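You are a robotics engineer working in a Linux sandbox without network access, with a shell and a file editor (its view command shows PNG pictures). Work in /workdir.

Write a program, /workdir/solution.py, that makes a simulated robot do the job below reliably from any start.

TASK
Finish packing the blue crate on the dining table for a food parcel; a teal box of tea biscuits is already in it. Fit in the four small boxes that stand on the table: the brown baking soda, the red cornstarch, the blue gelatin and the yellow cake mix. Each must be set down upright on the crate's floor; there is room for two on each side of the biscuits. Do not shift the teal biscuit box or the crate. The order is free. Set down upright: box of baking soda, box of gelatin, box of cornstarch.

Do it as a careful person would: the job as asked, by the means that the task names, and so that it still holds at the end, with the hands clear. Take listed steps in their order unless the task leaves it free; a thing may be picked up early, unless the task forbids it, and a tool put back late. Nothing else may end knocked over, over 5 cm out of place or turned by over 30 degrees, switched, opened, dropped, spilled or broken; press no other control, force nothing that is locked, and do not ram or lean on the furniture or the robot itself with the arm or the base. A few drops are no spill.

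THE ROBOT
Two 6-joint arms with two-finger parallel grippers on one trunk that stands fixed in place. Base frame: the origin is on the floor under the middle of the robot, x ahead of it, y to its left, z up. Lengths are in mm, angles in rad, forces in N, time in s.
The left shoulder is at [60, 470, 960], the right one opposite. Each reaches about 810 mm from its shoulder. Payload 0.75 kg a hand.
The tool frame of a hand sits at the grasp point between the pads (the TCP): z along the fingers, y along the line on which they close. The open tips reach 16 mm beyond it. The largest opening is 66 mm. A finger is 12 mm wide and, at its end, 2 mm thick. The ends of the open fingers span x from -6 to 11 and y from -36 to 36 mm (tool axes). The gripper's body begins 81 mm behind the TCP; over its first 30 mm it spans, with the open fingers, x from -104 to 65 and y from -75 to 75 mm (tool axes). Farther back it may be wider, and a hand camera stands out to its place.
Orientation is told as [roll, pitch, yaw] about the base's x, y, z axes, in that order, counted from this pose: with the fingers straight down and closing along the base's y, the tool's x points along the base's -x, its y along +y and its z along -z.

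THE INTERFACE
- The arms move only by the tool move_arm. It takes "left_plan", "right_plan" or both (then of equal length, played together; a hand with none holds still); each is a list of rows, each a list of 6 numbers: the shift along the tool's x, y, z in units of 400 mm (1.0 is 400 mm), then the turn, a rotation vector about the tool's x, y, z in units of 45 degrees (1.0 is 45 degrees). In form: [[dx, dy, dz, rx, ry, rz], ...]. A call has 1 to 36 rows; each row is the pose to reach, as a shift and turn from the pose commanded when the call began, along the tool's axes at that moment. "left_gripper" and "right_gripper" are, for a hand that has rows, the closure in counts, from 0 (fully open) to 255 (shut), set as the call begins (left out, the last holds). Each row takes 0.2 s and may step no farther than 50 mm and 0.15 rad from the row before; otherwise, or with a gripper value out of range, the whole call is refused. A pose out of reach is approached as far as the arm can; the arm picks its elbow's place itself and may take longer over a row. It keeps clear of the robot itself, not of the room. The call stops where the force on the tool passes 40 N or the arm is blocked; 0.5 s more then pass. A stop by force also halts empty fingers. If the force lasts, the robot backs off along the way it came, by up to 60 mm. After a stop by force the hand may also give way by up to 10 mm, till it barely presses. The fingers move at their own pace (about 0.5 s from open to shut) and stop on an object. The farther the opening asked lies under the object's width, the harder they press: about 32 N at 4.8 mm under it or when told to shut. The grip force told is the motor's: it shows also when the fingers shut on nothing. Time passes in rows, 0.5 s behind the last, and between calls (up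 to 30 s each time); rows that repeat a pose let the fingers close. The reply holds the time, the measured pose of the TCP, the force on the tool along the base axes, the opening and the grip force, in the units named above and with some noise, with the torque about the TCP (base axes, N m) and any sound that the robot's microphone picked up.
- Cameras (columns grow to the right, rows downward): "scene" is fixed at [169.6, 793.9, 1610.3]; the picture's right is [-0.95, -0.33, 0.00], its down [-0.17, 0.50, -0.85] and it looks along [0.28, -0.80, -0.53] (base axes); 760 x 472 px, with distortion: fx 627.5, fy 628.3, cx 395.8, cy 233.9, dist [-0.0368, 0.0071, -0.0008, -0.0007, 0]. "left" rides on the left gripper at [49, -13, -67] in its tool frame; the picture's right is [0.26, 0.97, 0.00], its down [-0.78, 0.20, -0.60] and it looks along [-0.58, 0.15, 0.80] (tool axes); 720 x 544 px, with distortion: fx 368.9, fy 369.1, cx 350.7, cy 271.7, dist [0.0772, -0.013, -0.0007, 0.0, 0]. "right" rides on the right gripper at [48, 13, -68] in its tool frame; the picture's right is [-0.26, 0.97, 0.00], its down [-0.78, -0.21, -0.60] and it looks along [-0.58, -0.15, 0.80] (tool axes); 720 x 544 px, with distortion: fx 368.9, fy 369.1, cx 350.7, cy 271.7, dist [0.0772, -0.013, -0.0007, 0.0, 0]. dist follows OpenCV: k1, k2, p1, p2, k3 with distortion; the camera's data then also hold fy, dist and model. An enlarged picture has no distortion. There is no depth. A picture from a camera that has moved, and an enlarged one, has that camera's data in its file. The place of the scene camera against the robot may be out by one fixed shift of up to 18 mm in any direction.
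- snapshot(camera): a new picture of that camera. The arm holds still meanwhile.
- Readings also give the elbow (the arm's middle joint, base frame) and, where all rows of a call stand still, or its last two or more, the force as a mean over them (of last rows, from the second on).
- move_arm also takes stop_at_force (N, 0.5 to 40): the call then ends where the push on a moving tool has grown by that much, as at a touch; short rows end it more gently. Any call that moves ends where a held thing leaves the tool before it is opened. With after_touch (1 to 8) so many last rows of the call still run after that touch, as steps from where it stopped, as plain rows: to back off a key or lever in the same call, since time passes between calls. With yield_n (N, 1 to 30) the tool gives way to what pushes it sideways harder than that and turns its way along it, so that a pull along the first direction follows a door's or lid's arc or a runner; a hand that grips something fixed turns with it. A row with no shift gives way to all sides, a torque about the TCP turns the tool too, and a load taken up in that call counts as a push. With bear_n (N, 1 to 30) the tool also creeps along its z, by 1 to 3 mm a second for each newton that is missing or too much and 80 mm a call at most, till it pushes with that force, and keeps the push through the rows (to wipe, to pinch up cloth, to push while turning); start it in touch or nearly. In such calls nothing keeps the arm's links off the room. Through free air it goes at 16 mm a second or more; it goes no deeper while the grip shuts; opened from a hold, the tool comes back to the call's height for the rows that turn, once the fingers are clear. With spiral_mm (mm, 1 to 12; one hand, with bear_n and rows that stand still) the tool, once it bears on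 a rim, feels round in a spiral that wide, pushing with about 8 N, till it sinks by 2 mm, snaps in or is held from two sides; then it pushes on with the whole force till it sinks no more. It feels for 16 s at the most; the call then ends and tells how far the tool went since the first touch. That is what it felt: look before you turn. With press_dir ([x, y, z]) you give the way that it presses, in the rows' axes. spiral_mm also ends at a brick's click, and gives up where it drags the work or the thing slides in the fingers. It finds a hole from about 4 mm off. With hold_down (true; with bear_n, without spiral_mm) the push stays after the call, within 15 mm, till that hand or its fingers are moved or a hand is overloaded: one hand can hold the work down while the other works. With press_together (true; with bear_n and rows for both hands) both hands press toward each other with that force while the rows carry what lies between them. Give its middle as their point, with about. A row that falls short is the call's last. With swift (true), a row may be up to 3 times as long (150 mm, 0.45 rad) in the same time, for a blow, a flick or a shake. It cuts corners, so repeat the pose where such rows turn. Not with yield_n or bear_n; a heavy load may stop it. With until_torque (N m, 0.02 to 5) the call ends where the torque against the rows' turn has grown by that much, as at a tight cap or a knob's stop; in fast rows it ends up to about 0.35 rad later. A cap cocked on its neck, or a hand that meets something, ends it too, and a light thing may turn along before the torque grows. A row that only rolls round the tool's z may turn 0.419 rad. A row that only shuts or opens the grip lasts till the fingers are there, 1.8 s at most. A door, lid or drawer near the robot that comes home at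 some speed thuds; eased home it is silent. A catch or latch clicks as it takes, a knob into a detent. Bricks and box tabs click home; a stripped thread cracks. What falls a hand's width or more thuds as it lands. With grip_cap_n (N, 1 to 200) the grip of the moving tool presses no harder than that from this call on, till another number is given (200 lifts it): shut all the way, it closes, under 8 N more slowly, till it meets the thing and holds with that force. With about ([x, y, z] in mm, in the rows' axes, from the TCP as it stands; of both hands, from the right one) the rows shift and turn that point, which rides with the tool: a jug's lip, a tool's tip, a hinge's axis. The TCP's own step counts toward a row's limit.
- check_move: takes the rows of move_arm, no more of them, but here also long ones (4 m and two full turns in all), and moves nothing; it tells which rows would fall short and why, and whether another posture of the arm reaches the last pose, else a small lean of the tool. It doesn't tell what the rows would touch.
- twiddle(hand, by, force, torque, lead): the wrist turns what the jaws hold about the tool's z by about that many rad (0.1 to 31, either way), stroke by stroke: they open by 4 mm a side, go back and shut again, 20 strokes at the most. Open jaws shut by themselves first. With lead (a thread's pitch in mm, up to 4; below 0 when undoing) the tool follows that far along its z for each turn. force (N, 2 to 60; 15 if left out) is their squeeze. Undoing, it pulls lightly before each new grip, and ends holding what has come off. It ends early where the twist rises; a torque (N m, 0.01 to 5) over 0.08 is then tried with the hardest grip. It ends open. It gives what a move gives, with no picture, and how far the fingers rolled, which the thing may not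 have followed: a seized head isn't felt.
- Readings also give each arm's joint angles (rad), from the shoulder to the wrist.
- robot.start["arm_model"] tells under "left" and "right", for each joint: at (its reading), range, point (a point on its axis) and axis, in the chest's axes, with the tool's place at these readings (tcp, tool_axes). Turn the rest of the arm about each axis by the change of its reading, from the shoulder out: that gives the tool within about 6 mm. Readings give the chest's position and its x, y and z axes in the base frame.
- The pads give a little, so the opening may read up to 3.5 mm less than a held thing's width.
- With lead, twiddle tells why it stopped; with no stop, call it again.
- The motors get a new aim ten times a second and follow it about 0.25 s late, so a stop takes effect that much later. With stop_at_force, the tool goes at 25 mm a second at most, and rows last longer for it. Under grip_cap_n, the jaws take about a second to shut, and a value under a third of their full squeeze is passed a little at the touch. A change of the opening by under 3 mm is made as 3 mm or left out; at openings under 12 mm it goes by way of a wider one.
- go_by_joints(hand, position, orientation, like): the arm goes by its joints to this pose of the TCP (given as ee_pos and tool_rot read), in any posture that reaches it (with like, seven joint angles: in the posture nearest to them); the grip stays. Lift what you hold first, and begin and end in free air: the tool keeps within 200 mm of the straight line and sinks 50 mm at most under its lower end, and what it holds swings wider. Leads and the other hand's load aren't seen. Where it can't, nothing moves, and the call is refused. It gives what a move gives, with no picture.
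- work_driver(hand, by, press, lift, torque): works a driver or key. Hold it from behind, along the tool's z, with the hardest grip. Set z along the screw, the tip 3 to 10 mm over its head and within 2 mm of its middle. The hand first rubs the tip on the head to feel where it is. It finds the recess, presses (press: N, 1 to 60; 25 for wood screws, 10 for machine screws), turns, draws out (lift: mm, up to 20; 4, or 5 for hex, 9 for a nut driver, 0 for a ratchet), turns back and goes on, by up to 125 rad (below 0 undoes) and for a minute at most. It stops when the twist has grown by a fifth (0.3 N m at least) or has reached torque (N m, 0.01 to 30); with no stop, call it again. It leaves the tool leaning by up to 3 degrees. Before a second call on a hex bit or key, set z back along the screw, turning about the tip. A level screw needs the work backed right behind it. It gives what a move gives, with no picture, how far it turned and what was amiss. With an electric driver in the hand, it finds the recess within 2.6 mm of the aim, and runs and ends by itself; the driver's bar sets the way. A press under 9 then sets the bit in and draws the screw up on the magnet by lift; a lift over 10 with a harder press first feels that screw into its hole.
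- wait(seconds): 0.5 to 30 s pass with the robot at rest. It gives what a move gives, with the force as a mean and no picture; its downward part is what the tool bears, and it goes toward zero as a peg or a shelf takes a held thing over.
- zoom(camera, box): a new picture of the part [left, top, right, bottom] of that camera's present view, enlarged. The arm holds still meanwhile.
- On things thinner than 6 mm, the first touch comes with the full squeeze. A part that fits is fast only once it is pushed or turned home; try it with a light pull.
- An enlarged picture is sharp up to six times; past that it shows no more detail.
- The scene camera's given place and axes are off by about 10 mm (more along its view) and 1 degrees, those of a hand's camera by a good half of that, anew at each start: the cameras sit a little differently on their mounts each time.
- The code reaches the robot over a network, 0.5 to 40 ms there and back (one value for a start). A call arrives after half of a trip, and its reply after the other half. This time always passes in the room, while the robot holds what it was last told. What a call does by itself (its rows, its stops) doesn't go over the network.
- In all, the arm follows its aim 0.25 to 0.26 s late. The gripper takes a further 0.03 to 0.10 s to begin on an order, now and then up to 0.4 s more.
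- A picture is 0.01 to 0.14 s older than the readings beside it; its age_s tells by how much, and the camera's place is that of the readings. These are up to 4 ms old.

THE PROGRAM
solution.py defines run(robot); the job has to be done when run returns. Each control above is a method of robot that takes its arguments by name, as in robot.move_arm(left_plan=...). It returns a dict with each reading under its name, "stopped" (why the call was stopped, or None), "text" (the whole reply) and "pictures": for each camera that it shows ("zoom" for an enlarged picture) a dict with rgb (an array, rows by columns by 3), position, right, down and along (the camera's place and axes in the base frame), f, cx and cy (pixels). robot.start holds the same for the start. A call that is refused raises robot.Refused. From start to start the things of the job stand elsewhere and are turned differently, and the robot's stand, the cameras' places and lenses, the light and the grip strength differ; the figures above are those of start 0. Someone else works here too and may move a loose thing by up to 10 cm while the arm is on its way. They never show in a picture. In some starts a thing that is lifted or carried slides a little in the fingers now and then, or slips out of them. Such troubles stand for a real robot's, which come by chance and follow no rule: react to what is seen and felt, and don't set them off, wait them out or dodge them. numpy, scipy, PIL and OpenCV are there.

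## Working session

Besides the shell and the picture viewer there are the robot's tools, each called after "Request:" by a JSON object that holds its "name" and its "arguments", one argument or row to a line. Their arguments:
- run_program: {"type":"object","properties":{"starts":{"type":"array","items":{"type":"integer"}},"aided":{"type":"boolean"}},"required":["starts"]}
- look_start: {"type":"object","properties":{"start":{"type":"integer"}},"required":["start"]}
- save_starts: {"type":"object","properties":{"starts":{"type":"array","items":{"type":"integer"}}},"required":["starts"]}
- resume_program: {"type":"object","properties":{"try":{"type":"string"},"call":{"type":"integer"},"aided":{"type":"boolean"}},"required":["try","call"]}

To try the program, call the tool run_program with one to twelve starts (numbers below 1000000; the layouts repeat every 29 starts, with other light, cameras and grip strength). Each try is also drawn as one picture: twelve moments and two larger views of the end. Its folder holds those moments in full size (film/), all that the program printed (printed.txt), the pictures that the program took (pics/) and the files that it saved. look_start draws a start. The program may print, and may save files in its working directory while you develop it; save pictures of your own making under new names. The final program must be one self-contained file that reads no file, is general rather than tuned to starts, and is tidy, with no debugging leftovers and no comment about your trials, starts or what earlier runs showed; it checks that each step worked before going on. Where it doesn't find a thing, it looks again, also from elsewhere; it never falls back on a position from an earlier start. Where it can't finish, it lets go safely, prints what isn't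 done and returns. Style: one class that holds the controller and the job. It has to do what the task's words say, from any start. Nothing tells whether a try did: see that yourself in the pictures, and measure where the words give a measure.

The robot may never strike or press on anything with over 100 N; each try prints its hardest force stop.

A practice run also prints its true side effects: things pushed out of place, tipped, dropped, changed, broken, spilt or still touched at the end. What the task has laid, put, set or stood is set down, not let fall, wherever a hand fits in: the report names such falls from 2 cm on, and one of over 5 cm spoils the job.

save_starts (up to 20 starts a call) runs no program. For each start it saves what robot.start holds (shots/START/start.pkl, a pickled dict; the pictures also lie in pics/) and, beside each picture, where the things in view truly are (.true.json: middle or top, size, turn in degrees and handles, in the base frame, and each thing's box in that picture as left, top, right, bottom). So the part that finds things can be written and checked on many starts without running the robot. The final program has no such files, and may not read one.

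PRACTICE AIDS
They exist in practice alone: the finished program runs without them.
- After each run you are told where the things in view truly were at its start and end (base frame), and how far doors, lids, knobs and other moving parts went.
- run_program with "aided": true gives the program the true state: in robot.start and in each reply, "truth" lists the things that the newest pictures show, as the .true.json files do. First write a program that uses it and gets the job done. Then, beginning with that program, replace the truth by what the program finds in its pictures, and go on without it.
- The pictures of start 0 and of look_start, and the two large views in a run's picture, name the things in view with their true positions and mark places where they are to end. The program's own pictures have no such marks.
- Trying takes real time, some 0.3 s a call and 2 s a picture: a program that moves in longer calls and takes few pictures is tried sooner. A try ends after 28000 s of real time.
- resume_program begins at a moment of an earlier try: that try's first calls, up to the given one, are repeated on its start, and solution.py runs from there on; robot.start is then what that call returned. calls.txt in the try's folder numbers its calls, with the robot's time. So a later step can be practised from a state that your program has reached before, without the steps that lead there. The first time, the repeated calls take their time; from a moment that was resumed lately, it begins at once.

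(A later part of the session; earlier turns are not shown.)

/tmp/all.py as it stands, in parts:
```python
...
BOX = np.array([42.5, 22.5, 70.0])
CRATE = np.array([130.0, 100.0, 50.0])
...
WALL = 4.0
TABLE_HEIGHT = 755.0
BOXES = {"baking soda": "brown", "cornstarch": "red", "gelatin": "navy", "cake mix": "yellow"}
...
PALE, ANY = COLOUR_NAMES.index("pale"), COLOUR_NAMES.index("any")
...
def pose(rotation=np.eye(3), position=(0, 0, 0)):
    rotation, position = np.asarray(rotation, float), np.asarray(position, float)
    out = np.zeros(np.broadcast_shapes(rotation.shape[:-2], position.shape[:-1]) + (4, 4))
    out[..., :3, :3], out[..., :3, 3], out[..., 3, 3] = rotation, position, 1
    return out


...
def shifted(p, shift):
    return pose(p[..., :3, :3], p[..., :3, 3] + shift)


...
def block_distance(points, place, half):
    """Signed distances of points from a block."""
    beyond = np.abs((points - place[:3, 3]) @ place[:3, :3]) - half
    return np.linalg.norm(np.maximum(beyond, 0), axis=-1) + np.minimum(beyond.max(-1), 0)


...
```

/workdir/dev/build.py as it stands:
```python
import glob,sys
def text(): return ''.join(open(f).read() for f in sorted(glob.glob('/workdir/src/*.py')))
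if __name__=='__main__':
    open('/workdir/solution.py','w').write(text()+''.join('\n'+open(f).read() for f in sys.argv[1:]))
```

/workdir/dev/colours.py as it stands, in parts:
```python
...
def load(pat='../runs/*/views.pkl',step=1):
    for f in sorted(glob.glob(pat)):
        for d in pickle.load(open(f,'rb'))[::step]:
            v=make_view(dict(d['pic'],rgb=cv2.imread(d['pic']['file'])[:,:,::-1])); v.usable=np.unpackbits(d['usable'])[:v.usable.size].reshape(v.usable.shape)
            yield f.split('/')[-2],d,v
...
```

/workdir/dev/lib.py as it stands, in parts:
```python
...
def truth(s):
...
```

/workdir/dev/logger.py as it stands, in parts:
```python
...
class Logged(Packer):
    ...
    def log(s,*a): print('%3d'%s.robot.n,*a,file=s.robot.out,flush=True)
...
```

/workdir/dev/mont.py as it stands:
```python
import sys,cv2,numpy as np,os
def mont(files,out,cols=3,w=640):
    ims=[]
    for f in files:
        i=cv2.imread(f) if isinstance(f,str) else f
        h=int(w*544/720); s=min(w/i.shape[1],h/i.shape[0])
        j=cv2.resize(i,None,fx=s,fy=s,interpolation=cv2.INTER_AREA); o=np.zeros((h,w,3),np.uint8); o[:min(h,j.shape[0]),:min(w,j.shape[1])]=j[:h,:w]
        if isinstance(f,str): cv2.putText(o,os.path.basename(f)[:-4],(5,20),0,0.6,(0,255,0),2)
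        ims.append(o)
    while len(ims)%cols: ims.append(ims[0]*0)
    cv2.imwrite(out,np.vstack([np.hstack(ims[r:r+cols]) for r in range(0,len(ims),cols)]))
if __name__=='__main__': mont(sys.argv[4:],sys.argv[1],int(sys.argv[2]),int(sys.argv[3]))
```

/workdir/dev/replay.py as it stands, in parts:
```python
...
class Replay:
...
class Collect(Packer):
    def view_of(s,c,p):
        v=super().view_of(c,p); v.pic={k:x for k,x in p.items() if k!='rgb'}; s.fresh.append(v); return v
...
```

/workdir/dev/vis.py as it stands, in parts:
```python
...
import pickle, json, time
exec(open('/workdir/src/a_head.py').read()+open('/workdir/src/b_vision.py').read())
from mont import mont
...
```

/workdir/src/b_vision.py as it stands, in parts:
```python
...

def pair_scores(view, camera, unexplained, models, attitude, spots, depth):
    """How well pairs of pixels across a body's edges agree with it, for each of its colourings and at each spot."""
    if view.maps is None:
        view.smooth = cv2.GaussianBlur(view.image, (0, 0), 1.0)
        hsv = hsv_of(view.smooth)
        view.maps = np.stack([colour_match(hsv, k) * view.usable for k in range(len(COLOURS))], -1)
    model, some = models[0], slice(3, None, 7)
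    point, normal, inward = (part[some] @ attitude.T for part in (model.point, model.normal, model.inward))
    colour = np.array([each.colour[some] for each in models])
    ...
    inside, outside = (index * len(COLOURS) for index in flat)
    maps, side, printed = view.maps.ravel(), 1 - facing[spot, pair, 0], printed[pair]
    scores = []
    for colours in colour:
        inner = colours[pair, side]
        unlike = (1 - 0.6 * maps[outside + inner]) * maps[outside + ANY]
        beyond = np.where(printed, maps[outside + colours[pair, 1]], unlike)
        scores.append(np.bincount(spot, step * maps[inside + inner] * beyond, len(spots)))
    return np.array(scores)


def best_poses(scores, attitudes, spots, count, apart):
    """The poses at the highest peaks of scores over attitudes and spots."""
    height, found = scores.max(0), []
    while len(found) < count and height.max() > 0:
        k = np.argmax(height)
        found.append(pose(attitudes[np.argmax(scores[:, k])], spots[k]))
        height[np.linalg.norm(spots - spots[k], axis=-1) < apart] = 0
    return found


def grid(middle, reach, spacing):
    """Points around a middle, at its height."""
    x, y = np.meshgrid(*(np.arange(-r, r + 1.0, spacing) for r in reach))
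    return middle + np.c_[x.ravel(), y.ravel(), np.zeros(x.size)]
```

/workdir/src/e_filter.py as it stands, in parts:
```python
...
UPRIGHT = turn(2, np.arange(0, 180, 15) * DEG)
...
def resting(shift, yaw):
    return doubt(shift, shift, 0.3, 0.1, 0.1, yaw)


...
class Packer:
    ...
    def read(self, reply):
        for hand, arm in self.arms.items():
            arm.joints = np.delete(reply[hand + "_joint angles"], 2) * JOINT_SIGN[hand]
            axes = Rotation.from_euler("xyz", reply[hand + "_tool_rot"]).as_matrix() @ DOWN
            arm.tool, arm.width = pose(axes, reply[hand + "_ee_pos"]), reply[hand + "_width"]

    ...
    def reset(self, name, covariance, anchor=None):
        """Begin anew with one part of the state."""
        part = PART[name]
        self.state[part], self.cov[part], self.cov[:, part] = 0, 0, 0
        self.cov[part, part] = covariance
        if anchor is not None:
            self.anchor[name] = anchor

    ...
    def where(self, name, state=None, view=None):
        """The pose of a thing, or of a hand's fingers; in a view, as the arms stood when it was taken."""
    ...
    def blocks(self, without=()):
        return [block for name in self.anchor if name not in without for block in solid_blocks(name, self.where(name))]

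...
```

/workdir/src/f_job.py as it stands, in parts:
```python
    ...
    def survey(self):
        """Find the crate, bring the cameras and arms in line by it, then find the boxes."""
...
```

```bash
cd /workdir; grep -n "FAKE\|TROUBLE\|SETBACK\|REJECT\|GONE\|CHOOSE\|END\|!!\|LET GO" runs/015_start81/log.txt | cut -c1-230; for d in runs/01[2345]*; do echo "$(basename $d) $(tail -1 $d/calls.txt | cut -c1-40) $(grep -o 'END [0-9]*s cpu [0-9]*s' $d/log.txt)"; done
```

```text
11: 18    REJECT cake mix merit -80 s:0.32/186 l:0.25/102 l:0.15/175 l:0.10/142 r:0.31/128 r:0.13/109 r:0.39/154 [886.9   6.3 821.7]
17: 21    REJECT cake mix merit -35 s:0.20/142 l:0.19/134 r:0.25/158 [876.9  86.3 821.6]
24: 36    REJECT cake mix merit -110 s:0.20/142 l:0.20/133 r:0.25/158 l:0.27/100 l:0.07/186 l:0.23/75 r:0.30/174 r:0.21/111 r:0.24/173 s:0.29/128 [876.9  86.3 821.6]
32: 49 FAKE MOVE cornstarch [37.1 11.5  0. ]
33: 49 CHOOSE  cornstarch right lean 45 from [ 570.2 -271.1  822. ] 80 to [ 533.9 -248.1  821.9] 60 DRAGS skew -15 cost 21.4 1.8s
38: 54    REJECT cornstarch merit -29 s:0.18/178 l:0.26/138 r:0.03/42 [ 570.1 -270.7  821.9]
40: 54 TROUBLE a box isn't where it was
41: 54 SETBACK a box isn't where it was
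49: 59 CHOOSE  cornstarch right lean 72 from [ 533.4 -282.7  822. ] 90 to [655.8 -19.  826.2] 60 PACKS cost 15.8 1.8s
70: 75 CHOOSE held cornstarch right lean 72 from [ 528.6 -282.9  842.5] 91 to [655.2 -18.4 826.1] 60 PACKS cost 13.7 1.1s
97: 97 LET GO cornstarch at [657.3 -16.6 826.7] yaw 60 tilt 1.1 ERR [ 0.5  0.4 -0.3] -0.1 TRUE [656.0, -12.0, 830.0] 60.0 1
108:105 FAKE MOVE gelatin [ 89.6 -42.9   0. ]
109:105 CHOOSE  baking soda right lean 64 from [ 650.5 -276.3  821.8] -0 to [ 654.9 -115.2  825.9] -0 PACKS cost 16.4 1.4s
132:124 CHOOSE held baking soda right lean 63 from [ 649.3 -273.5  842.9] -0 to [ 654.9 -115.2  826. ] -0 PACKS cost 14.3 0.8s
138:129    follow gelatin s:0.19/83 at [771.8 145.3 821.8] yaw 128 tilt 0.0 ERR [ 91.  -41.8  -0.3] 19.3 GONE
151:139    follow gelatin s:0.06/115 at [771.8 145.2 821.7] yaw 128 tilt 0.0 ERR [ 91.1 -41.9  -0.3] 19.3 GONE
155:142 LET GO baking soda at [ 654.2 -114.3  826.4] yaw -0 tilt 0.8 ERR [-0.5 -0.4 -0.7] -0.0 TRUE [654.0, -109.0, 830.0] 0.0 1
165:152    follow gelatin s:0.05/156 l:0.08/176 r:0.06/119 at [771.8 145.3 821.8] yaw 128 tilt 0.0 ERR [ 91.  -41.8  -0.3] 19.3 GONE
168:152 CHOOSE  cake mix left lean 55 from [500.  259.6 822.1] 138 to [506.3 -91.9 825.8] -60 PACKS cost 8.4 0.9s
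194:170 CHOOSE held cake mix left lean 54 from [501.6 263.2 844.8] -42 to [506.3 -92.1 826.2] -60 PACKS cost 6.2 0.4s
214:185 LET GO cake mix at [505.6 -92.4 826.6] yaw -60 tilt 0.4 ERR [-1.1 -0.4  0.1] -0.3 TRUE [506.0, -87.0, 829.0] -60.0 0
225:193 FAKE MOVE crate [43.8 14.3  0. ]
226:193 CHOOSE  gelatin left lean 72 from [681.7 188.  822.3] 108 to [550.2  19.2 826.4] -0 PACKS cost 5.5 0.5s
229:198    follow crate s:0.41/93 r:0.32/73 at [624.6 -40.8 802.4] yaw -0 tilt 0.2 ERR [44.6  9.2 -2.6] -0.0 GONE
230:198 TROUBLE the crate isn't where it was
231:198 SETBACK the crate isn't where it was
249:220 CHOOSE  gelatin left lean 64 from [681.3 188.  822.3] 108 to [506.    5.2 826.4] 0 PACKS cost 5.8 0.5s
273:   !! 239 move_arm stopped in row 3 (left hand): the force on the tool passed its limit at 40  []
274:   !! 240 move_arm stopped in row 4 (left hand): the force on the tool passed its limit at 40  []
275:   !! 241 move_arm stopped in row 4 (left hand): the force on the tool passed its limit at 40  []
276:   !! 242 move_arm stopped in row 4 (left hand): the force on the tool passed its limit at 40  []
277:242 TROUBLE the left arm was stopped in row 4 (left hand): the force on the tool passed its limit at 40 N (the readings are from after the stop)
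279:242 SETBACK the left arm was stopped in row 4 (left hand): the force on the tool passed its limit at 40 N (the readings are from after the stop)
280:243 LET GO gelatin at [678.6 195.7 822.9] yaw -68 tilt 2.6 ERR [-0.5  2.2  0.5] -0.8 TRUE [679.0, 198.0, 825.0] -67.0 1
291:251 FAKE MOVE gelatin [-70.8  17.7   0. ]
292:251 CHOOSE  gelatin left lean 55 from [607.8 212.  822.2] -53 to [505.9   5.2 826.3] 0 PACKS cost 3.2 0.5s
298:256    REJECT gelatin merit -29 s:0.06/165 l:0.08/29 r:0.07/166 [607.8 211.6 822.2]
300:256 TROUBLE a box isn't where it was
301:256 SETBACK a box isn't where it was
309:261 CHOOSE  gelatin left lean 64 from [678.5 192.6 822.2] 112 to [652.5 184.8 822.2] -45 DRAGS skew 0 cost 6.2 0.5s
328:275 LET GO gelatin at [653.9 183.8 822.1] yaw -45 tilt 0.2 ERR [ 0.6  1.  -0.1] -0.4 TRUE [653.0, 188.0, 825.0] -45.0 0
339:283 CHOOSE  gelatin left lean 72 from [654.2 183.5 822.1] -46 to [505.9   4.6 826.2] 0 PACKS cost 3.8 0.7s
364:299 CHOOSE held gelatin left lean 72 from [654.7 182.6 847.4] -45 to [628.3 160.7 822.3] -45 TABLE cost 3.2 0.8s
376:309 LET GO gelatin at [628.3 158.4 822.5] yaw -45 tilt 0.5 ERR [ 0.   2.8 -0.8] 0.1 TRUE [628.0, 161.0, 826.0] -45.0 1
387:318 CHOOSE  gelatin left lean 64 from [629.2 156.7 822.2] -45 to [505.9   4.6 826.4] 0 PACKS cost 3.9 0.5s
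415:337 CHOOSE held gelatin left lean 63 from [631.1 157.6 842.3] -45 to [505.8   4.5 826.5] 0 PACKS cost 1.0 0.2s
438:356 LET GO gelatin at [506.3   4.2 825.5] yaw 0 tilt 0.5 ERR [ 0.1  0.4 -0.8] 0.1 TRUE [506.0, 9.0, 829.0] 0.0 0
450:366 END 1013s cpu 82s offsets [ 1.2  0.7 -1.  -3.6  1.2 -1.4] [ 0.9  0.1 -0.  -4.   0.5 -5.8]
012_start14 223 372.9 s zoom END 941s cpu 37s
012_start15 184 287.7 s zoom END 726s cpu 35s
012_start17 173 258.8 s snapshot END 685s cpu 32s
012_start18 238 397.6 s zoom END 965s cpu 41s
012_start19 264 426.2 s zoom END 1011s cpu 36s
012_start20 213 333.3 s snapshot END 829s cpu 39s
012_start25 242 401.9 s zoom END 969s cpu 53s
012_start27 274 441.1 s zoom END 1093s cpu 47s
012_start28 209 316.4 s snapshot END 855s cpu 43s
012_start7 256 383.3 s snapshot END 961s cpu 39s
013_start45 182 280.0 s snapshot END 730s cpu 33s
013_start50 231 374.6 s snapshot END 893s cpu 42s
013_start51 179 277.6 s snapshot END 739s cpu 37s
013_start52 209 330.6 s zoom END 791s cpu 35s
013_start53 250 393.1 s snapshot END 1001s cpu 46s
013_start55 241 391.6 s zoom END 952s cpu 42s
013_start61 198 320.6 s zoom END 825s cpu 37s
013_start62 188 301.9 s zoom END 757s cpu 36s
013_start63 202 315.7 s snapshot END 852s cpu 40s
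013_start64 234 342.6 s snapshot END 861s cpu 41s
013_start65 260 391.2 s snapshot END 1004s cpu 38s
013_start66 183 299.9 s snapshot END 787s cpu 39s
014_start67 274 446.9 s snapshot END 1113s cpu 57s
014_start68 185 308.2 s zoom END 781s cpu 32s
014_start69 238 375.3 s zoom END 917s cpu 35s
014_start70 189 299.2 s zoom END 770s cpu 34s
014_start71 319 479.6 s zoom END 1173s cpu 48s
014_start72 309 484.0 s zoom END 1148s cpu 45s
014_start73 182 279.4 s snapshot END 752s cpu 37s
014_start74 186 287.9 s snapshot END 752s cpu 36s
014_start75 205 297.8 s snapshot END 814s cpu 35s
014_start76 256 414.9 s zoom END 1043s cpu 44s
014_start77 205 333.5 s zoom END 803s cpu 32s
014_start78 213 327.7 s snapshot END 845s cpu 40s
015_start79 460 1008.0 s move_arm 
015_start80 254 431.3 s snapshot END 756s cpu 82s
015_start81 366 605.9 s zoom END 1013s cpu 82s
015_start82 271 489.0 s snapshot END 828s cpu 91s
015_start83 309 566.1 s zoom END 972s cpu 109s
015_start84 237 407.3 s zoom END 695s cpu 67s
015_start85 297 517.5 s zoom END 861s cpu 81s
015_start86 265 452.5 s snapshot END 801s cpu 85s
```

```bash
cd /workdir; ls -l --time-style=full-iso runs/015_start79/ | grep -v ' ov' ; ls -l --time-style=full-iso runs/015_start79/pics | tail -4; ls -l --time-style=full-iso runs/015_start8[06]/log.txt runs/015_start8[06]/film.png; tail -8 runs/015_start79/log.txt | cut -c1-200; tail -16 runs/015_start79/calls.txt | tr '\n' ';'; echo; free -m; cat /sys/fs/cgroup/memory.max 2>/dev/null; ps aux --sort=-%cpu | head -5; df -h /workdir | tail -1
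```

```text
total 5816
-rw-r--r-- 1 agent agent    9266 1970-01-01 00:00:00.000000000 +0000 calls.txt
drwxr-xr-x 2 agent agent    4096 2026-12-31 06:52:50.891291928 +0000 film
-rw-r--r-- 1 agent agent 1822474 1970-01-01 00:00:00.000000000 +0000 film.png
-rw-r--r-- 1 agent agent   52502 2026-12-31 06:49:08.759283809 +0000 log.txt
drwxr-xr-x 2 agent agent   20480 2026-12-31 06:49:09.850299983 +0000 pics
-rw-r--r-- 1 agent agent     307 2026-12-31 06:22:02.459224369 +0000 printed.txt
-rw-r--r-- 1 agent agent   84722 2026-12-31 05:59:33.835270997 +0000 solution.py
-rw-r--r-- 1 agent agent    272 1970-01-01 00:00:00.000000000 +0000 501_right.json
-rw-r--r-- 1 agent agent 528572 1970-01-01 00:00:00.000000000 +0000 501_right.png
-rw-r--r-- 1 agent agent    273 1970-01-01 00:00:00.000000000 +0000 503_right.json
-rw-r--r-- 1 agent agent 490853 1970-01-01 00:00:00.000000000 +0000 503_right.png
-rw-r--r-- 1 agent agent 1844590 1970-01-01 00:00:00.000000000 +0000 runs/015_start80/film.png
-rw-r--r-- 1 agent agent   43630 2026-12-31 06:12:35.747832072 +0000 runs/015_start80/log.txt
-rw-r--r-- 1 agent agent 1785915 1970-01-01 00:00:00.000000000 +0000 runs/015_start86/film.png
-rw-r--r-- 1 agent agent   43705 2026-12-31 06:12:55.708006492 +0000 runs/015_start86/log.txt
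445  drive right 19 to [ 452.6 -203.5 1066.3] miss [0.4 1.4 2.4] max 2.4 q [ 33.3  12.7  73.1   2.4  79.2 -12.4] bias [ 0.3  0.6 -0.4 -0.3  0.1  0.4] F [-12.7 -10.1  -6.7] w 65.9 S 1024
447  drive right 14 to [ 356.1 -348.3 1116. ] miss [ 0.6  0.5 -0.5] max 0.6 q [  9.9 -22.8 107.7  21.3  72.4 -44.3] bias [ 0.4  0.4 -0.4 -0.6  0.2  0.8] F [12.2  3.2  7.2] w 65.9 S 620
449    REJECT crate merit 11 s:0.58/130 l:0.56/150 l:0.66/149 l:0.54/168 r:0.71/149 r:0.67/120 r:0.70/156 [ 533.5 -100.7  801.2]
450  drive left 17 to [ 525.3  319.8 1098.9] miss [-1.2 -4.2  0.7] max 4.2 q [ -2.9  20.5  63.6 -40.8  90.9  82. ] bias [-0.6  0.3 -0.1  1.  -0.2 -0.6] F [-19.4   0.2  -9.5] w 65.9 S 1111
452  drive left 19 to [ 332.   107.1 1122.1] miss [ 0.1 -0.6  3. ] max 3.0 q [-56.    0.5  81.8   6.7  69.6 -12.9] bias [-0.3  0.2  0.3  0.4 -0.3 -0.3] F [ 10.1 -14.7   8.2] w 65.9 S 877
454  drive left 18 to [ 344.8  331.6 1129.1] miss [-0.6  2.  -0.7] max 2.0 q [ -4.2 -24.2 110.3 -36.8  74.9  64.8] bias [-0.8  0.1  0.2  0.8 -0.7 -0.8] F [12.5 -4.4  4.2] w 65.9 S 615
456  drive right 17 to [ 526.9 -328.3 1080.7] miss [-1.2 -0.4  0.6] max 1.2 q [  6.4  21.7  60.   26.3  93.  -77.1] bias [ 0.5  0.4 -0.3 -0.7 -0.   0.8] F [-19.7  -3.2  -8.8] w 65.9 S 1117
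458  drive right 21 to [ 338.5 -149.1 1112.2] miss [0.8 1.5 0.9] max 1.5 q [ 55.8   3.5  78.  -14.3  84.   44.6] bias [ 0.1  0.3 -0.2 -0.3  0.2  0.4] F [10.4 15.2  8. ] w 65.9 S 880
445 902.4 s move_arm;446 902.4 s snapshot;447 906.0 s move_arm;448 906.0 s snapshot;449 906.1 s zoom;450 924.4 s move_arm;451 924.7 s snapshot;452 933.7 s move_arm;453 933.8 s snapshot;454 938.1 s move_arm;455 938.2 s snapshot;456 968.9 s move_arm;457 969.0 s snapshot;458 1003.9 s move_arm;459 1004.0 s snapshot;460 1008.0 s move_arm;
               total        used        free      shared  buff/cache   available
Mem:            3984         274        3794          13          79        3710
Swap:              0           0           0
USER       PID %CPU %MEM    VSZ   RSS TTY      STAT START   TIME COMMAND
root        51  2.7  0.0      0     0 ?        S    00:11  23:41 [kswapd0]
root         1  0.2  0.3  66132 14188 ?        S<Ll 00:11   2:33 /process_api --firecracker-init --addr 0.0.0.0:2024 --max-ws-buffer-size 32768 --block-local-connections --log-vsock-port 5002 --control-vsock-port 5001 --listen-vsock-port 2024 --tcp-readiness-only --auth-required
root      6771  0.1  0.0      0     0 ?        I    06:52   0:42 [kdamond.0]
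/dev/vda        252G  7.1G   75G   9% /
```

```bash
cd /workdir; dmesg 2>/dev/null | grep -i "oom\|killed" | tail -3; python - <<'E'
import glob,re
rows=[]
for f in sorted(glob.glob('runs/01[2345]*/log.txt')):
    first=True
    for l in open(f):
        m=re.match(r'\s*(\d+)\s+(adopt|REJECT) crate merit (-?\d+) (.*)',l)
        if m:
            fits=[(float(a),int(b)) for a,b in re.findall(r'[slr]:([\d.]+)/(\d+)',m[4])]
            due=sum(b for a,b in fits); sup=sum(a*b for a,b in fits)/due
            if 'start79' in f and int(m[1])>200: continue
            rows.append((sup,f[5:16],m[1],m[2],int(m[3]),5+.02*due,due))
rows.sort()
for r in rows[:22]: print('%.2f %s call %s %s merit %d need %.0f due %d'%r)
print(len(rows))
E
sed -n 1,12p runs/015_start81/log.txt | cut -c1-220
```

```text
0.63 015_start79 call 184 REJECT merit 8 need 25 due 1024
0.63 015_start79 call 198 REJECT merit 11 need 25 due 993
0.63 015_start79 call 171 REJECT merit 14 need 25 due 995
0.64 015_start86 call 155 adopt merit 25 need 24 due 974
0.64 015_start86 call 142 REJECT merit 22 need 23 due 911
0.64 015_start80 call 156 adopt merit 32 need 24 due 934
0.66 015_start81 call 217 adopt merit 53 need 26 due 1045
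0.68 015_start84 call 192 adopt merit 58 need 25 due 1016
0.70 012_start28 call 26 adopt merit 82 need 25 due 1017
0.70 013_start45 call 14 adopt merit 80 need 24 due 952
0.72 012_start7/ call 14 adopt merit 102 need 25 due 999
0.73 014_start74 call 14 adopt merit 104 need 25 due 988
0.73 014_start72 call 27 adopt merit 118 need 27 due 1080
0.73 013_start52 call 27 adopt merit 124 need 27 due 1117
0.73 013_start65 call 14 adopt merit 111 need 25 due 1008
0.73 013_start63 call 13 adopt merit 118 need 25 due 1024
0.74 015_start85 call 147 adopt merit 121 need 26 due 1043
0.74 014_start77 call 14 adopt merit 126 need 26 due 1044
0.74 013_start50 call 27 adopt merit 119 need 25 due 982
0.74 014_start75 call 14 adopt merit 123 need 25 due 1002
0.75 012_start19 call 14 adopt merit 141 need 27 due 1088
0.75 014_start73 call 14 adopt merit 135 need 25 due 1022
53
  4  drive left 10 to [ 341.7  120.8 1126.6] miss [-1.5  1.7  2.8] max 2.8 q [-56.9  -2.1  85.2  14.1  67.5 -27.1] bias [ 0.   0.6 -0.4  0.   0.3 -0.1] F [  8.9 -16.    8.6] w 66.0 S 842
  7  drive left 19 to [ 540.4  324.8 1096.9] miss [ 0.3  0.4 -0.4] max 0.4 q [ -2.3  19.3  65.8 -39.   84.6  74.9] bias [-0.3  0.2 -0.1  0.8 -0.2 -0.3] F [-22.4  -0.1 -10.4] w 66.0 S 1113
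  9  drive left 17 to [ 356.1  340.4 1129.6] miss [ 0.8  3.7 -0.6] max 3.7 q [ -4.4 -25.7 111.4 -33.4  69.   56.4] bias [-1.   0.1 -0.1  1.  -0.4 -1. ] F [13.2 -1.1  8.6] w 66.0 S 622
 12  drive right 33 to [ 345.2 -144.5 1122.9] miss [-2.5  0.2 -0.6] max 2.5 q [ 58.3   0.5  82.1 -20.8  77.6  45. ] bias [-0.7 -0.1 -0.   1.  -0.4 -0.4] F [-1.2 -3.9 -8.1] w 66.0 S 855
 14  drive right 20 to [ 545.2 -331.3 1086.9] miss [ 2.4 -4.1  1.1] max 4.1 q [  4.6  19.5  63.7  28.7  83.7 -67.5] bias [-0.4  0.1 -0.2  1.1  0.1 -0.1] F [-23.8  -0.6 -11.1] w 66.0 S 1117
 16  drive right 17 to [ 363.3 -351.5 1123.7] miss [-0.3  1.3 -0.1] max 1.3 q [  8.7 -25.4 110.   23.3  67.  -41.6] bias [-0.6  0.1 -0.2  1.1  0.3 -0.4] F [14.1 -0.4  8.7] w 66.0 S 625
 18    adopt crate merit 168 r:0.76/159 s:0.73/168 l:0.70/146 l:0.86/125 l:0.80/150 r:0.88/115 r:0.82/133 at [581.8 -59.  801.8] yaw -0 tilt 0.0 ERR [ 1.8 -9.  -3.2] -0.5
 18    adopt cornstarch merit 187 s:0.85/170 l:0.82/127 l:0.85/80 l:0.87/89 r:0.91/136 r:0.92/20 r:0.89/134 at [ 532.7 -284.5  821.8] yaw 90 tilt 0.0 ERR [-2.4 -0.9  0.1] 0.0
 18    adopt baking soda merit 204 s:0.86/186 l:0.82/92 l:0.83/120 l:0.83/129 r:0.85/126 r:0.89/117 r:0.83/130 at [ 650.4 -278.6  821.2] yaw -1 tilt 0.0 ERR [-1.5 -1.6 -0.1] -0.6
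 18    adopt gelatin merit 157 s:0.82/147 l:0.76/153 l:0.74/78 l:0.78/185 r:0.90/55 r:0.78/147 r:0.81/152 at [683.2 188.  821.5] yaw 109 tilt 0.0 ERR [ 1.7  2.2 -0.3] -0.5
 18    REJECT cake mix merit -80 s:0.32/186 l:0.25/102 l:0.15/175 l:0.10/142 r:0.31/128 r:0.13/109 r:0.39/154 [886.9   6.3 821.7]
 18    follow biscuits s:0.92/36 l:0.91/59 l:0.91/37 l:0.91/37 r:0.92/59 r:0.91/39 r:0.89/39 at [581.  -55.8 790.6] yaw -0 tilt 0.0 ERR [-0.6  0.4 -0.1] -0.4 
```

View /workdir/runs/015_start81/film.png

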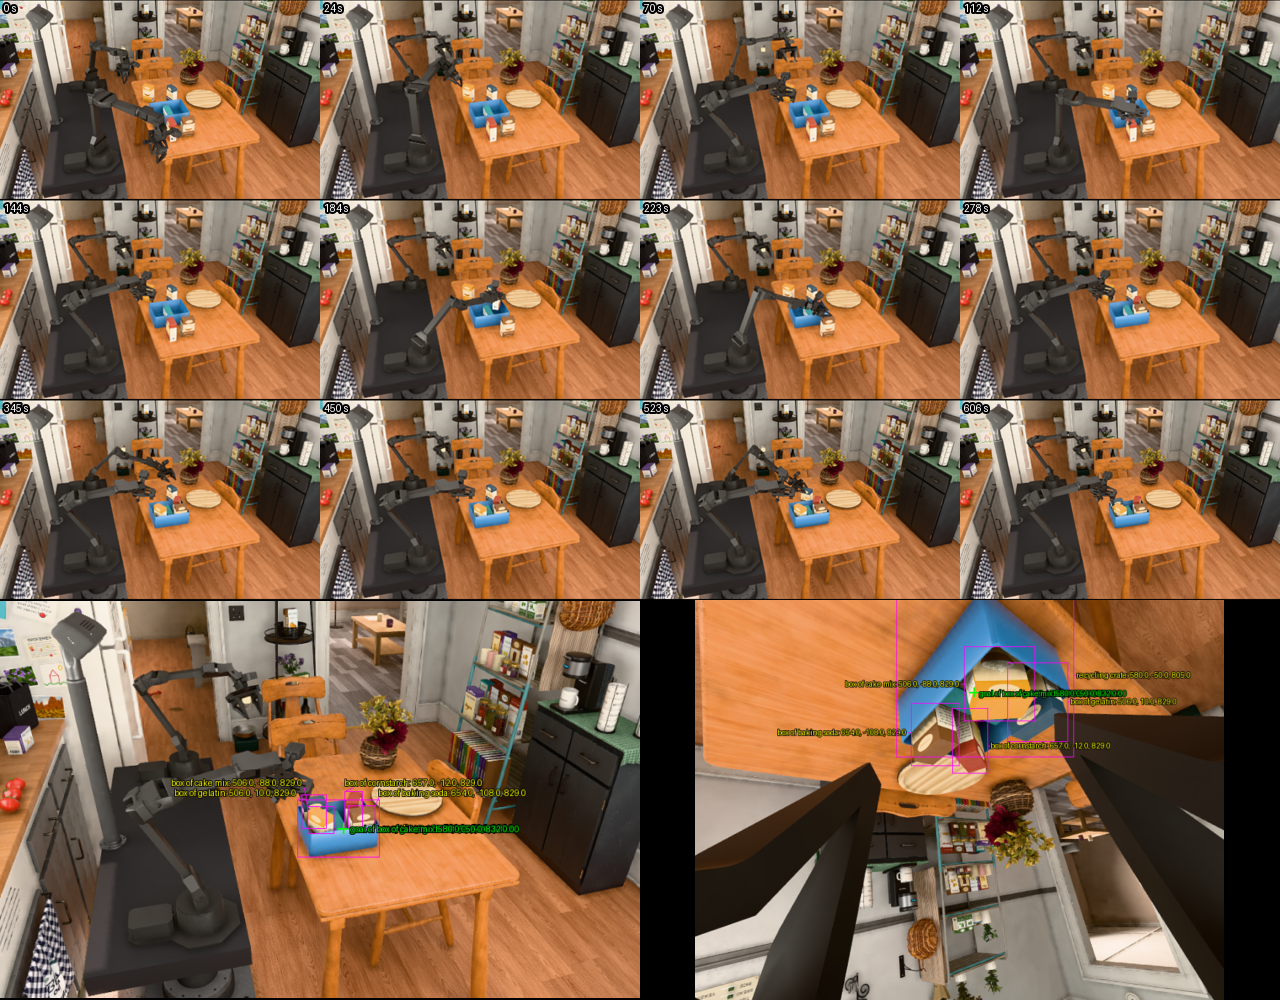

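```bash
cd /workdir; cat dev/replay.py dev/lib.py; sed -n 12,34p runs/015_start81/log.txt | cut -c1-200; ls runs/015_start81 | head -30 | tr '\n' ' '; ls runs/015_start81/pics | head -40 | tr '\n' ' '
```

```text
from lib import *
class Replay:
    Refused=KeyError
    def __init__(s,d):
        s.calls=pickle.load(open(d+'/calls.pkl','rb')); s.n=0
        s.files=[f for f in sorted(glob.glob(d+'/pics/*.png')) if not os.path.basename(f).startswith('000')]
        s.start=s.calls[0][2]
        for c,p in s.start['pictures'].items(): p['rgb']=cv2.imread(f'{d}/pics/000_{c}.png')[:,:,::-1]
    def __getattr__(s,name):
        def call(**kw):
            while True:
                s.n+=1
                if s.n>=len(s.calls): raise EOFError
                n,k,r=s.calls[s.n]
                r=dict(r,pictures={c:dict(p,file=s.files.pop(0)) for c,p in r.get('pictures',{}).items()})
                if n==name and k.get('camera')==kw.get('camera'): break
                if not (n=='snapshot' and k['camera']=='scene'): raise EOFError
            for p in r['pictures'].values(): p['rgb']=cv2.imread(p['file'])[:,:,::-1]
            return r
        return call
class Collect(Packer):
    def view_of(s,c,p):
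        v=super().view_of(c,p); v.pic={k:x for k,x in p.items() if k!='rgb'}; s.fresh.append(v); return v
    def drive(s,*a,**k):
        if set(BOXES)<=set(s.anchor):
            for v in s.fresh:
                if 'file' in v.pic: s.data.append(dict(pic=v.pic,camera=v.camera,cam=s.camera(v),balls=v.balls,usable=np.packbits(v.usable),things={n:s.where(n,view=v) for n in s.anchor}))
            s.fresh=[]
        super().drive(*a,**k)
if __name__=='__main__':
  for d in sys.argv[1:]:
    p=Collect.__new__(Collect); p.fresh=[]; p.data=[]; r=Replay(d); p.__init__(r)
    try: p.pack()
    except (EOFError,RuntimeError) as e: print('ended',repr(e))
    print(d,r.n,len(r.calls),len(p.data),flush=True); pickle.dump(p.data,open(d+'/views.pkl','wb'))
import sys,glob; sys.path.insert(0,'/workdir/dev')
import os; os.environ['OMP_NUM_THREADS']='1'; os.environ['OPENBLAS_NUM_THREADS']='1'
import pickle, json, time
import build; open('/tmp/all.py','w').write(build.text()); exec(compile(build.text(),'/tmp/all.py','exec'))
from mont import mont
cv2.setNumThreads(1)
np.set_printoptions(precision=1,suppress=True,linewidth=200)
def draw(im,view,model,rel,hidden=lambda P,e:np.zeros(len(P),bool),col=(0,255,0),k=1):
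    e=visible_edges(view,model,rel,hidden)
    for p,n in zip(e.pixel,e.normal):
        t=n[::-1]*(1,-1)*1.5
        cv2.line(im,tuple((((p-t+.5)*k-.5)*16).astype(int)),tuple((((p+t+.5)*k-.5)*16).astype(int)),col,1,cv2.LINE_AA,4)
def bgr(view,k=1): return cv2.resize(view.image[:,:,::-1].clip(0,255).astype(np.uint8),None,fx=k,fy=k)
def overlay(p,v,k=1):
    im=bgr(v,k)
    for n in p.anchor: draw(im,v,MODELS[n],inverse(p.camera(v))@p.where(n,view=v),k=k)
    return im
def truth(s):
    th={}
    for ss in (s%29,s%29+29):
      for f in glob.glob(f'/workdir/shots/{ss}/pics/*.true.json'):
        for t in json.load(open(f))['things']:
            n='crate' if 'crate' in t['name'] else 'biscuits' if 'biscuit' in t['name'] else t['name'][7:]
            th[n]=pose(turn(2,(t['yaw']-90*(n=='biscuits'))*DEG),t['centre'])
    th.setdefault('biscuits',shifted(th['crate'],-11*EZ))
    return th
def err(A,B): return np.r_[A[:3,3]-B[:3,3],wrap(yaw_of(A)-yaw_of(B),np.pi)/DEG]
def support_picture(p,v,names,k=1):
    global visible_edges
    im=bgr(v,k); keep=visible_edges; last=[]
    def spy(*a): e=keep(*a); last.append(e); return e
    for n in names:
        globals()['visible_edges']=spy; last.clear(); f=p.measure(v,n); globals()['visible_edges']=keep
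        if not f: continue
        e=last[-1]; pl,w=edge_candidates(v,e,6); sh=np.hypot(.9,.35*e.scale)
        tot=(w*np.exp(-.5*((pl-(e.jacobian@f.step)[:,None])/sh[:,None])**2)).sum(-1); tr=tot/(tot+.08)
        for q,t in zip(e.pixel,tr): cv2.circle(im,tuple((((q+.5)*k-.5)*16).astype(int)),24,(0,int(255*min(1,2*t)),int(255*min(1,2-2*t))),-1,cv2.LINE_AA,4)
        cv2.putText(im,'%.2f/%d'%(f.support,f.count),tuple(np.clip(e.pixel.mean(0)*k,20,600).astype(int)),0,.6,(255,255,255),2)
    return im
 18    follow biscuits s:0.92/36 l:0.91/59 l:0.91/37 l:0.91/37 r:0.92/59 r:0.91/39 r:0.89/39 at [581.  -55.8 790.6] yaw -0 tilt 0.0 ERR [-0.6  0.4 -0.1] -0.4 
 21    follow crate s:0.81/147 l:0.79/148 r:0.80/151 at [581.9 -56.2 801.5] yaw -0 tilt 0.1 ERR [ 1.9 -6.2 -3.5] -0.4 
 21    follow baking soda s:0.87/186 l:0.84/127 r:0.83/130 at [ 650.6 -277.5  821.3] yaw -0 tilt 0.0 ERR [-1.4 -1.4 -0.2] -0.5 
 21    follow cornstarch s:0.86/174 l:0.86/86 r:0.89/134 at [ 532.9 -282.8  821.6] yaw 90 tilt 0.0 ERR [-2.  -0.7  0. ] 0.1 
 21    follow gelatin s:0.85/149 l:0.78/185 r:0.81/152 at [683.5 188.1 821.4] yaw 109 tilt 0.0 ERR [ 1.7  2.1 -0.3] -0.5 
 21    REJECT cake mix merit -35 s:0.20/142 l:0.19/134 r:0.25/158 [876.9  86.3 821.6]
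 22  drive left 19 to [ 339.3  119.4 1123. ] miss [-3.9 -2.2  5.7] max 5.7 q [-57.4  -0.5  82.7  12.7  70.4 -25.1] bias [-0.1  0.4  0.2  0.1 -0.5 -0.2] F [-6.6 11.5 -8.5] w 66.0 S 860
 25  drive left 19 to [ 534.9  323.2 1095.4] miss [ 0.3  1.9 -1.9] max 1.9 q [ -2.5  19.9  65.  -38.3  86.9  77.6] bias [-0.5  0.3 -0.1  0.7 -0.4 -0.6] F [-21.8   0.1 -10.2] w 66.0 S 1113
 27  drive left 17 to [ 353.   338.3 1127.6] miss [ 0.   4.  -0.7] max 4.0 q [ -4.6 -25.1 110.9 -33.4  71.   58.2] bias [-1.3  0.4 -0.4  1.2 -0.6 -1.4] F [12.8  0.4  7.5] w 66.0 S 619
 30  drive right 17 to [ 342.9 -141.4 1119.1] miss [-0.8 -2.3 -5.4] max 5.4 q [ 56.4   1.7  81.  -16.2  79.   40.2] bias [-0.6 -0.1 -0.4  1.2 -0.1 -0.3] F [ -8.3 -14.1 -11. ] w 66.0 S 868
 32  drive right 20 to [ 538.  -328.3 1086.3] miss [ 0.3 -0.8  5.3] max 5.3 q [  5.   20.1  62.   29.7  87.5 -71.9] bias [-0.4  0.2 -0.3  0.9  0.1 -0.2] F [-18.8   0.   -8.8] w 66.0 S 1115
 34  drive right 16 to [ 359.4 -347.7 1121.9] miss [ 0.3 -0.4  2. ] max 2.0 q [  8.6 -24.4 108.7  23.8  69.7 -45.2] bias [-0.5  0.2  0.   1.2  0.1 -0.4] F [13.8 -0.5  9. ] w 66.0 S 623
 36    REJECT cake mix merit -110 s:0.20/142 l:0.20/133 r:0.25/158 l:0.27/100 l:0.07/186 l:0.23/75 r:0.30/174 r:0.21/111 r:0.24/173 s:0.29/128 [876.9  86.3 821.6]
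 37  drive left 13 to [ 462.1  482.5 1070.9] miss [ 1.9 -5.2 -3.5] max 5.2 q [ 22.6   8.8  90.5 -48.   91.  102.2] bias [-0.6 -0.  -0.2  0.9 -0.2 -0.6] F [-15.1  -7.2  -5.2] w 66.0 S 911
 39  drive left 19 to [ 450.3  182.2 1084.7] miss [2.1 1.1 1.7] max 2.1 q [-30.5   6.4  82.4 -15.4  64.1  31.4] bias [-0.8 -0.1 -0.   1.  -0.1 -0.9] F [ 1.4  0.2 -6.4] w 66.0 S 973
 41  drive left 13 to [ 353.   338.3 1127.6] miss [-2.4  1.5  0.4] max 2.4 q [ -5.1 -25.3 110.7 -33.1  71.4  57.7] bias [-1.2  0.2 -0.2  1.2 -0.6 -1.4] F [12.7 -3.1  6. ] w 66.0 S 618
 43  drive right 13 to [ 465.8 -485.3 1066.1] miss [ 0.6 -1.5  2.1] max 2.1 q [ -22.9    7.5   90.7   45.4   88.3 -100.5] bias [-0.1  0.1  0.1  0.7  0.   0.1] F [-14.6   8.   -6. ] w 66.0 S 901
 45  drive right 20 to [ 458.2 -199.3 1075.2] miss [-1.8  0.  -3.8] max 3.8 q [ 32.6   9.5  78.4   4.3  71.  -13.3] bias [-0.4  0.1 -0.3  1.4  0.2 -0.3] F [-15.5 -11.4  -6.9] w 66.0 S 997
 47  drive right 13 to [ 359.4 -347.7 1121.9] miss [-0.6  3.8  3.3] max 3.8 q [  9.3 -24.7 109.   24.1  69.1 -45. ] bias [-1.   0.3 -0.2  1.5  0.6 -0.7] F [13.1  2.8  8.8] w 66.0 S 623
 49    adopt cake mix merit 134 s:0.36/148 l:0.87/20 l:0.82/53 l:0.85/31 r:0.84/95 r:0.80/146 r:0.86/46 s:0.65/42 l:0.86/91 l:0.89/31 r:0.76/111 r:0.82/19 r:0.85/51 s:0.65/43 at [499.5 260.7 821.9] ya
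 49 FAKE MOVE cornstarch [37.1 11.5  0. ]
 49 CHOOSE  cornstarch right lean 45 from [ 570.2 -271.1  822. ] 80 to [ 533.9 -248.1  821.9] 60 DRAGS skew -15 cost 21.4 1.8s
 50  drive left 6 to [ 342.7  328.  1139.9] miss [-3.3  0.4  0.3] max 3.3 q [ -0.5 -25.5 112.4 -45.8  75.6  72.4] bias [-1.4  0.5 -0.3  1.3 -0.9 -1.4] F [ 1.  -3.1  5.8] w 66.0 S 613
calls.pkl calls.txt film film.png log.txt ov001_scene.jpg ov002_left.jpg ov003_right.jpg ov005_left.jpg ov008_left.jpg ov010_left.jpg ov013_right.jpg ov015_right.jpg ov017_right.jpg ov018_scene.jpg ov019_scene.jpg ov020_left.jpg ov021_right.jpg ov023_left.jpg ov026_left.jpg ov028_left.jpg ov031_right.jpg ov033_right.jpg ov035_right.jpg ov036_scene.jpg ov038_left.jpg ov040_left.jpg ov042_left.jpg ov044_right.jpg ov046_right.jpg 000_left.json 000_left.png 000_right.json 000_right.png 000_scene.json 000_scene.png 001_scene.json 001_scene.png 002_left.json 002_left.png 003_right.json 003_right.png 005_left.json 005_left.png 009_left.json 009_left.png 012_left.json 012_left.png 016_right.json 016_right.png 018_right.json 018_right.png 021_right.json 021_right.png 022_zoom.json 022_zoom.png 023_zoom.json 023_zoom.png 025_left.json 025_left.png 026_right.json 026_right.png 029_left.json 029_left.png 033_left.json 033_left.png 035_left.json 035_left.png 039_right.json 039_right.png 
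```

```bash
cd /workdir/runs/015_start81; python ../../dev/mont.py /tmp/m.jpg 3 520 ov005_left.jpg ov008_left.jpg ov010_left.jpg ov013_right.jpg ov015_right.jpg ov017_right.jpg ov018_scene.jpg ov038_left.jpg ov040_left.jpg
```

```text
(no output)
```

View /tmp/m.jpg

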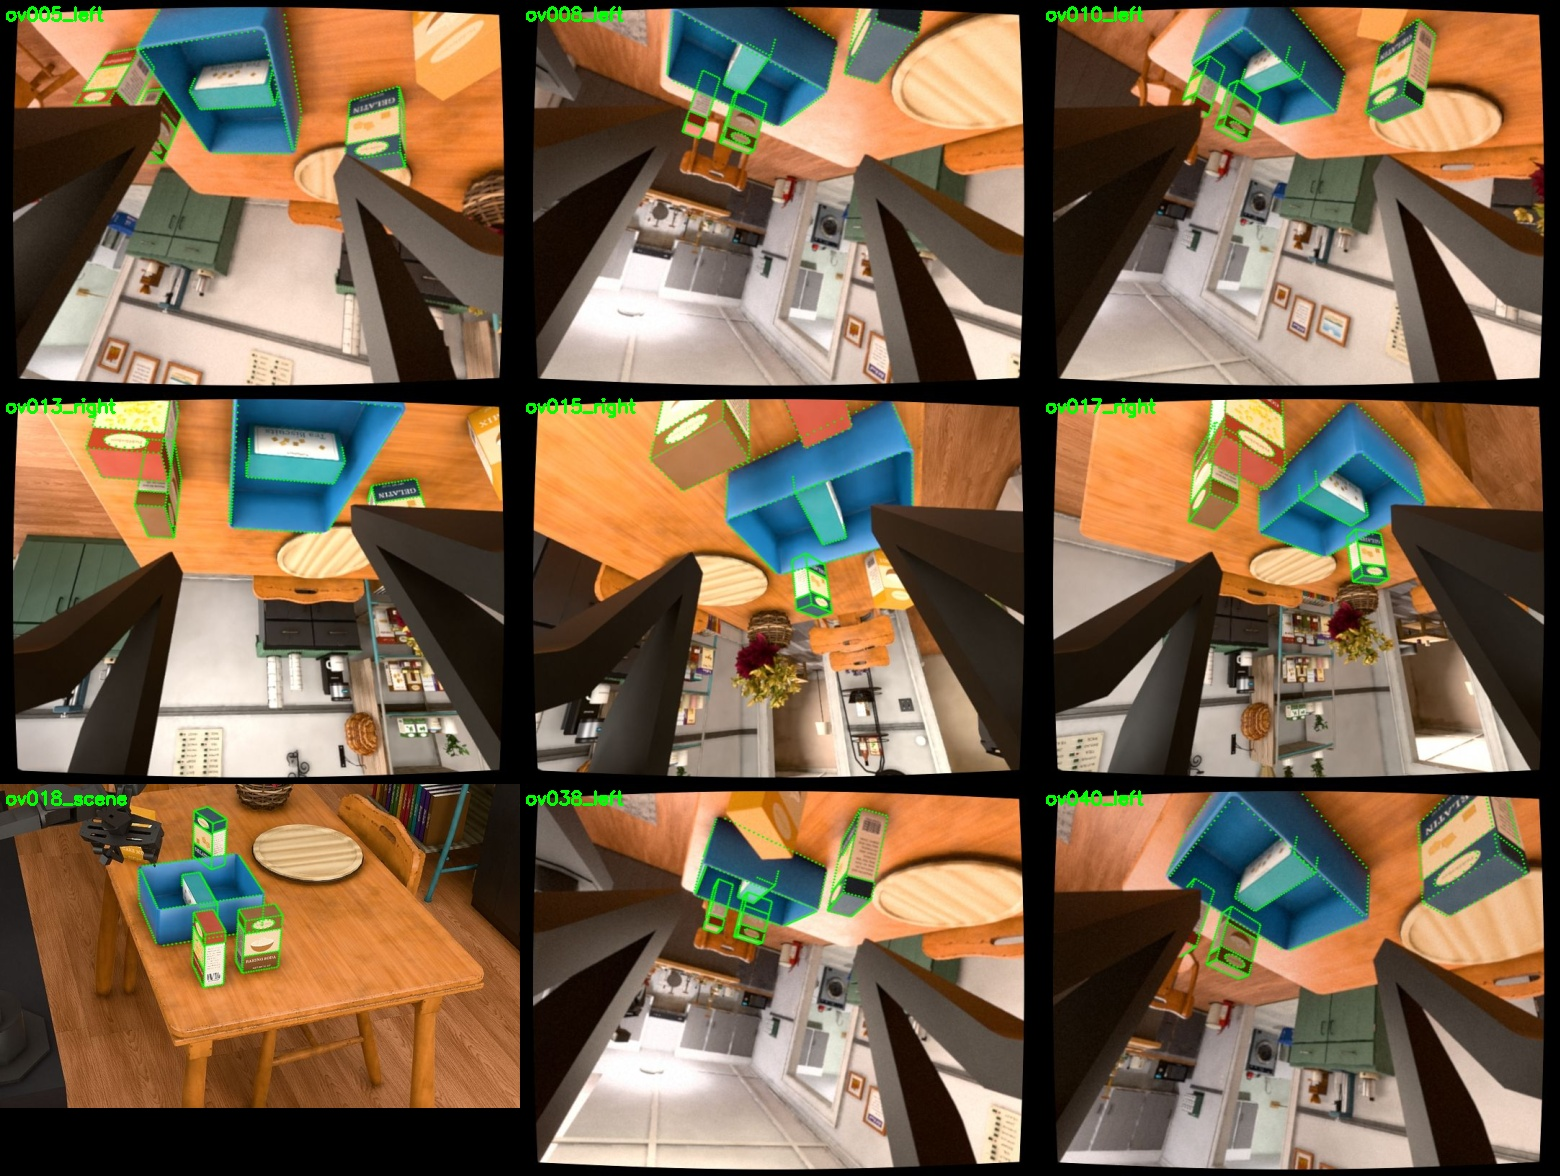

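```bash
cd /workdir/dev; cat > t_rank.py <<'E'
from replay import *
import inspect
src=open('/workdir/src/b_vision.py').read()
a=src.index('def pair_scores'); b=src.index('def best_poses')
code=src[a:b].replace('def pair_scores','def pair_scores2').replace("    return np.array(scores)","    due=np.bincount(spot,(middle[:,2]>60)*unexplained.ravel()[flat[0]]*maps[outside+ANY],len(spots))\n    return np.array(scores+[due])")
exec(code); pair_scores=pair_scores2
class Stop(Exception): pass
class P(Packer):
    first=0
    def view(s,c,points=None):
        if s.old and s.first<3: s.first+=1; return s.view_of(c,s.robot.start['pictures'][c])
        return super().view(c,points)
    def spot_crate(s,v):
        return pose(np.eye(3),s.th['crate'][:3,3]) if s.robot.n<=3 and s.skip else None if s.robot.n<=3 else pose(np.eye(3),s.th['crate'][:3,3])
    def scores(s,*a): return super().scores(*a)
    def search(s,views): s.vs=views; raise Stop
out={}
for d in sorted(glob.glob('/workdir/runs/01[2345]*'))[int(sys.argv[1])::2]:
    if not os.path.exists(d+'/calls.pkl'): continue
    st=int(d.split('start')[1]); r=Replay(d); p=P(r); p.old='015' not in d; p.th=truth(st)
    n=int([l for l in open(d+'/log.txt') if 'adopt crate' in l][0].split()[0]); p.skip=n<22
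    try: p.survey()
    except Stop: pass
    except (EOFError,RuntimeError) as e: print(d,'ended',repr(e)); continue
    crate=p.anchor['crate']; off=p.where('crate')[:3,3]-p.th['crate'][:3,3]
    spots=grid(np.r_[crate[:2,3],TABLE_HEIGHT+BOX[2]],(330,550),10); spots[block_distance(spots,crate,CRATE)<0,2]+=WALL
    for b in p.blocks(): spots=spots[block_distance(spots,*b)>14]
    res={}
    for name in BOXES:
        for o in BOXES:
            p.anchor.pop(o,None)
            if o!=name: p.reset(o,resting(1,1),shifted(p.th[o],off*(1,1,0)))
        S=np.array([p.scores([name],v,UPRIGHT,spots,8) for v in p.vs],np.float16)
        res[name]=(S,p.th[name][:3,3]+off)
    pickle.dump((spots,res),open('/tmp/rank_%s.pkl'%os.path.basename(d),'wb')); print(d,flush=True)
E
(timeout 560 python t_rank.py 0 > /tmp/r0.txt 2>&1 &) ; timeout 560 python t_rank.py 1 > /tmp/r1.txt 2>&1; sleep 5; tail -3 /tmp/r0.txt /tmp/r1.txt; ls /tmp/rank_* | wc -l
```

```text
36tail: option used in invalid context -- 3
```

```bash
cd /workdir/dev; cat /tmp/r0.txt /tmp/r1.txt | grep -v '^/workdir/runs/[0-9a-z_]*$'; cat > t_rank2.py <<'E'
from lib import *
rows=[]
variants={'now':lambda S:S[:,0].sum(0)}
for b in (0.05,0.1,0.15,0.2): variants['b%.2f'%b]=lambda S,b=b:(S[:,0]-b*S[:,1]).sum(0)
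for b in (0.1,0.15,0.2): variants['c%.2f'%b]=lambda S,b=b:np.maximum(S[:,0]-b*S[:,1],0).sum(0)
variants['sq']=lambda S:(S[:,0]**2/(S[:,1]+5)).sum(0)
for f in sorted(glob.glob('/tmp/rank_*.pkl')):
    spots,res=pickle.load(open(f,'rb'))
    for n,(S,t) in res.items():
        S=S.astype(np.float32); d=np.linalg.norm((spots-t)[:,:2],axis=1); row=[]
        for k,fn in variants.items():
            h=fn(S).max(0); true=h[d<12].max(); false=h[d>45].max(); hh=h.copy(); rank=0
            while rank<30:
                i=hh.argmax()
                if d[i]<14: break
                hh[np.linalg.norm(spots-spots[i],axis=1)<24]=-99; rank+=1
            row.append((true/max(false,1e-3),rank))
        rows.append((f[10:-4],n,row))
print(list(variants))
for f,n,row in sorted(rows,key=lambda r:r[2][0][0])[:14]: print(f,n[:4],*['%.2f/%d'%x for x in row])
A=np.array([r[2] for r in rows]); print('ratio p5',np.percentile(A[...,0],5,axis=0).round(2).tolist()); print('rank>0',(A[...,1]>0).sum(0),'rank>3',(A[...,1]>3).sum(0),len(A))
E
python t_rank2.py
```

```text
/workdir/runs/012_start25 ended EOFError()
/workdir/runs/013_start53 ended EOFError()
/workdir/runs/014_start77 ended EOFError()
/workdir/runs/012_start27 ended EOFError()
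/workdir/runs/014_start76 ended EOFError()Traceback (most recent call last):
  File "/workdir/dev/t_rank2.py", line 12, in <module>
    h=fn(S).max(0); true=h[d<12].max(); false=h[d>45].max(); hh=h.copy(); rank=0
      ~~^^^
  File "/workdir/dev/t_rank2.py", line 4, in <lambda>
    for b in (0.05,0.1,0.15,0.2): variants['b%.2f'%b]=lambda S,b=b:(S[:,0]-b*S[:,1]).sum(0)
                                                                             ~^^^^^
IndexError: index 1 is out of bounds for axis 1 with size 1
```

```bash
cd /workdir/dev; sed -i 's/^exec(code); pair_scores=pair_scores2/exec(code); import lib; lib.pair_scores=pair_scores2/' t_rank.py; rm /tmp/rank_*; (timeout 560 python t_rank.py 0 > /tmp/r0.txt 2>&1 &) ; timeout 550 python t_rank.py 1 > /tmp/r1.txt 2>&1; sleep 15; ls /tmp/rank_* | wc -l
```

```text
36
```

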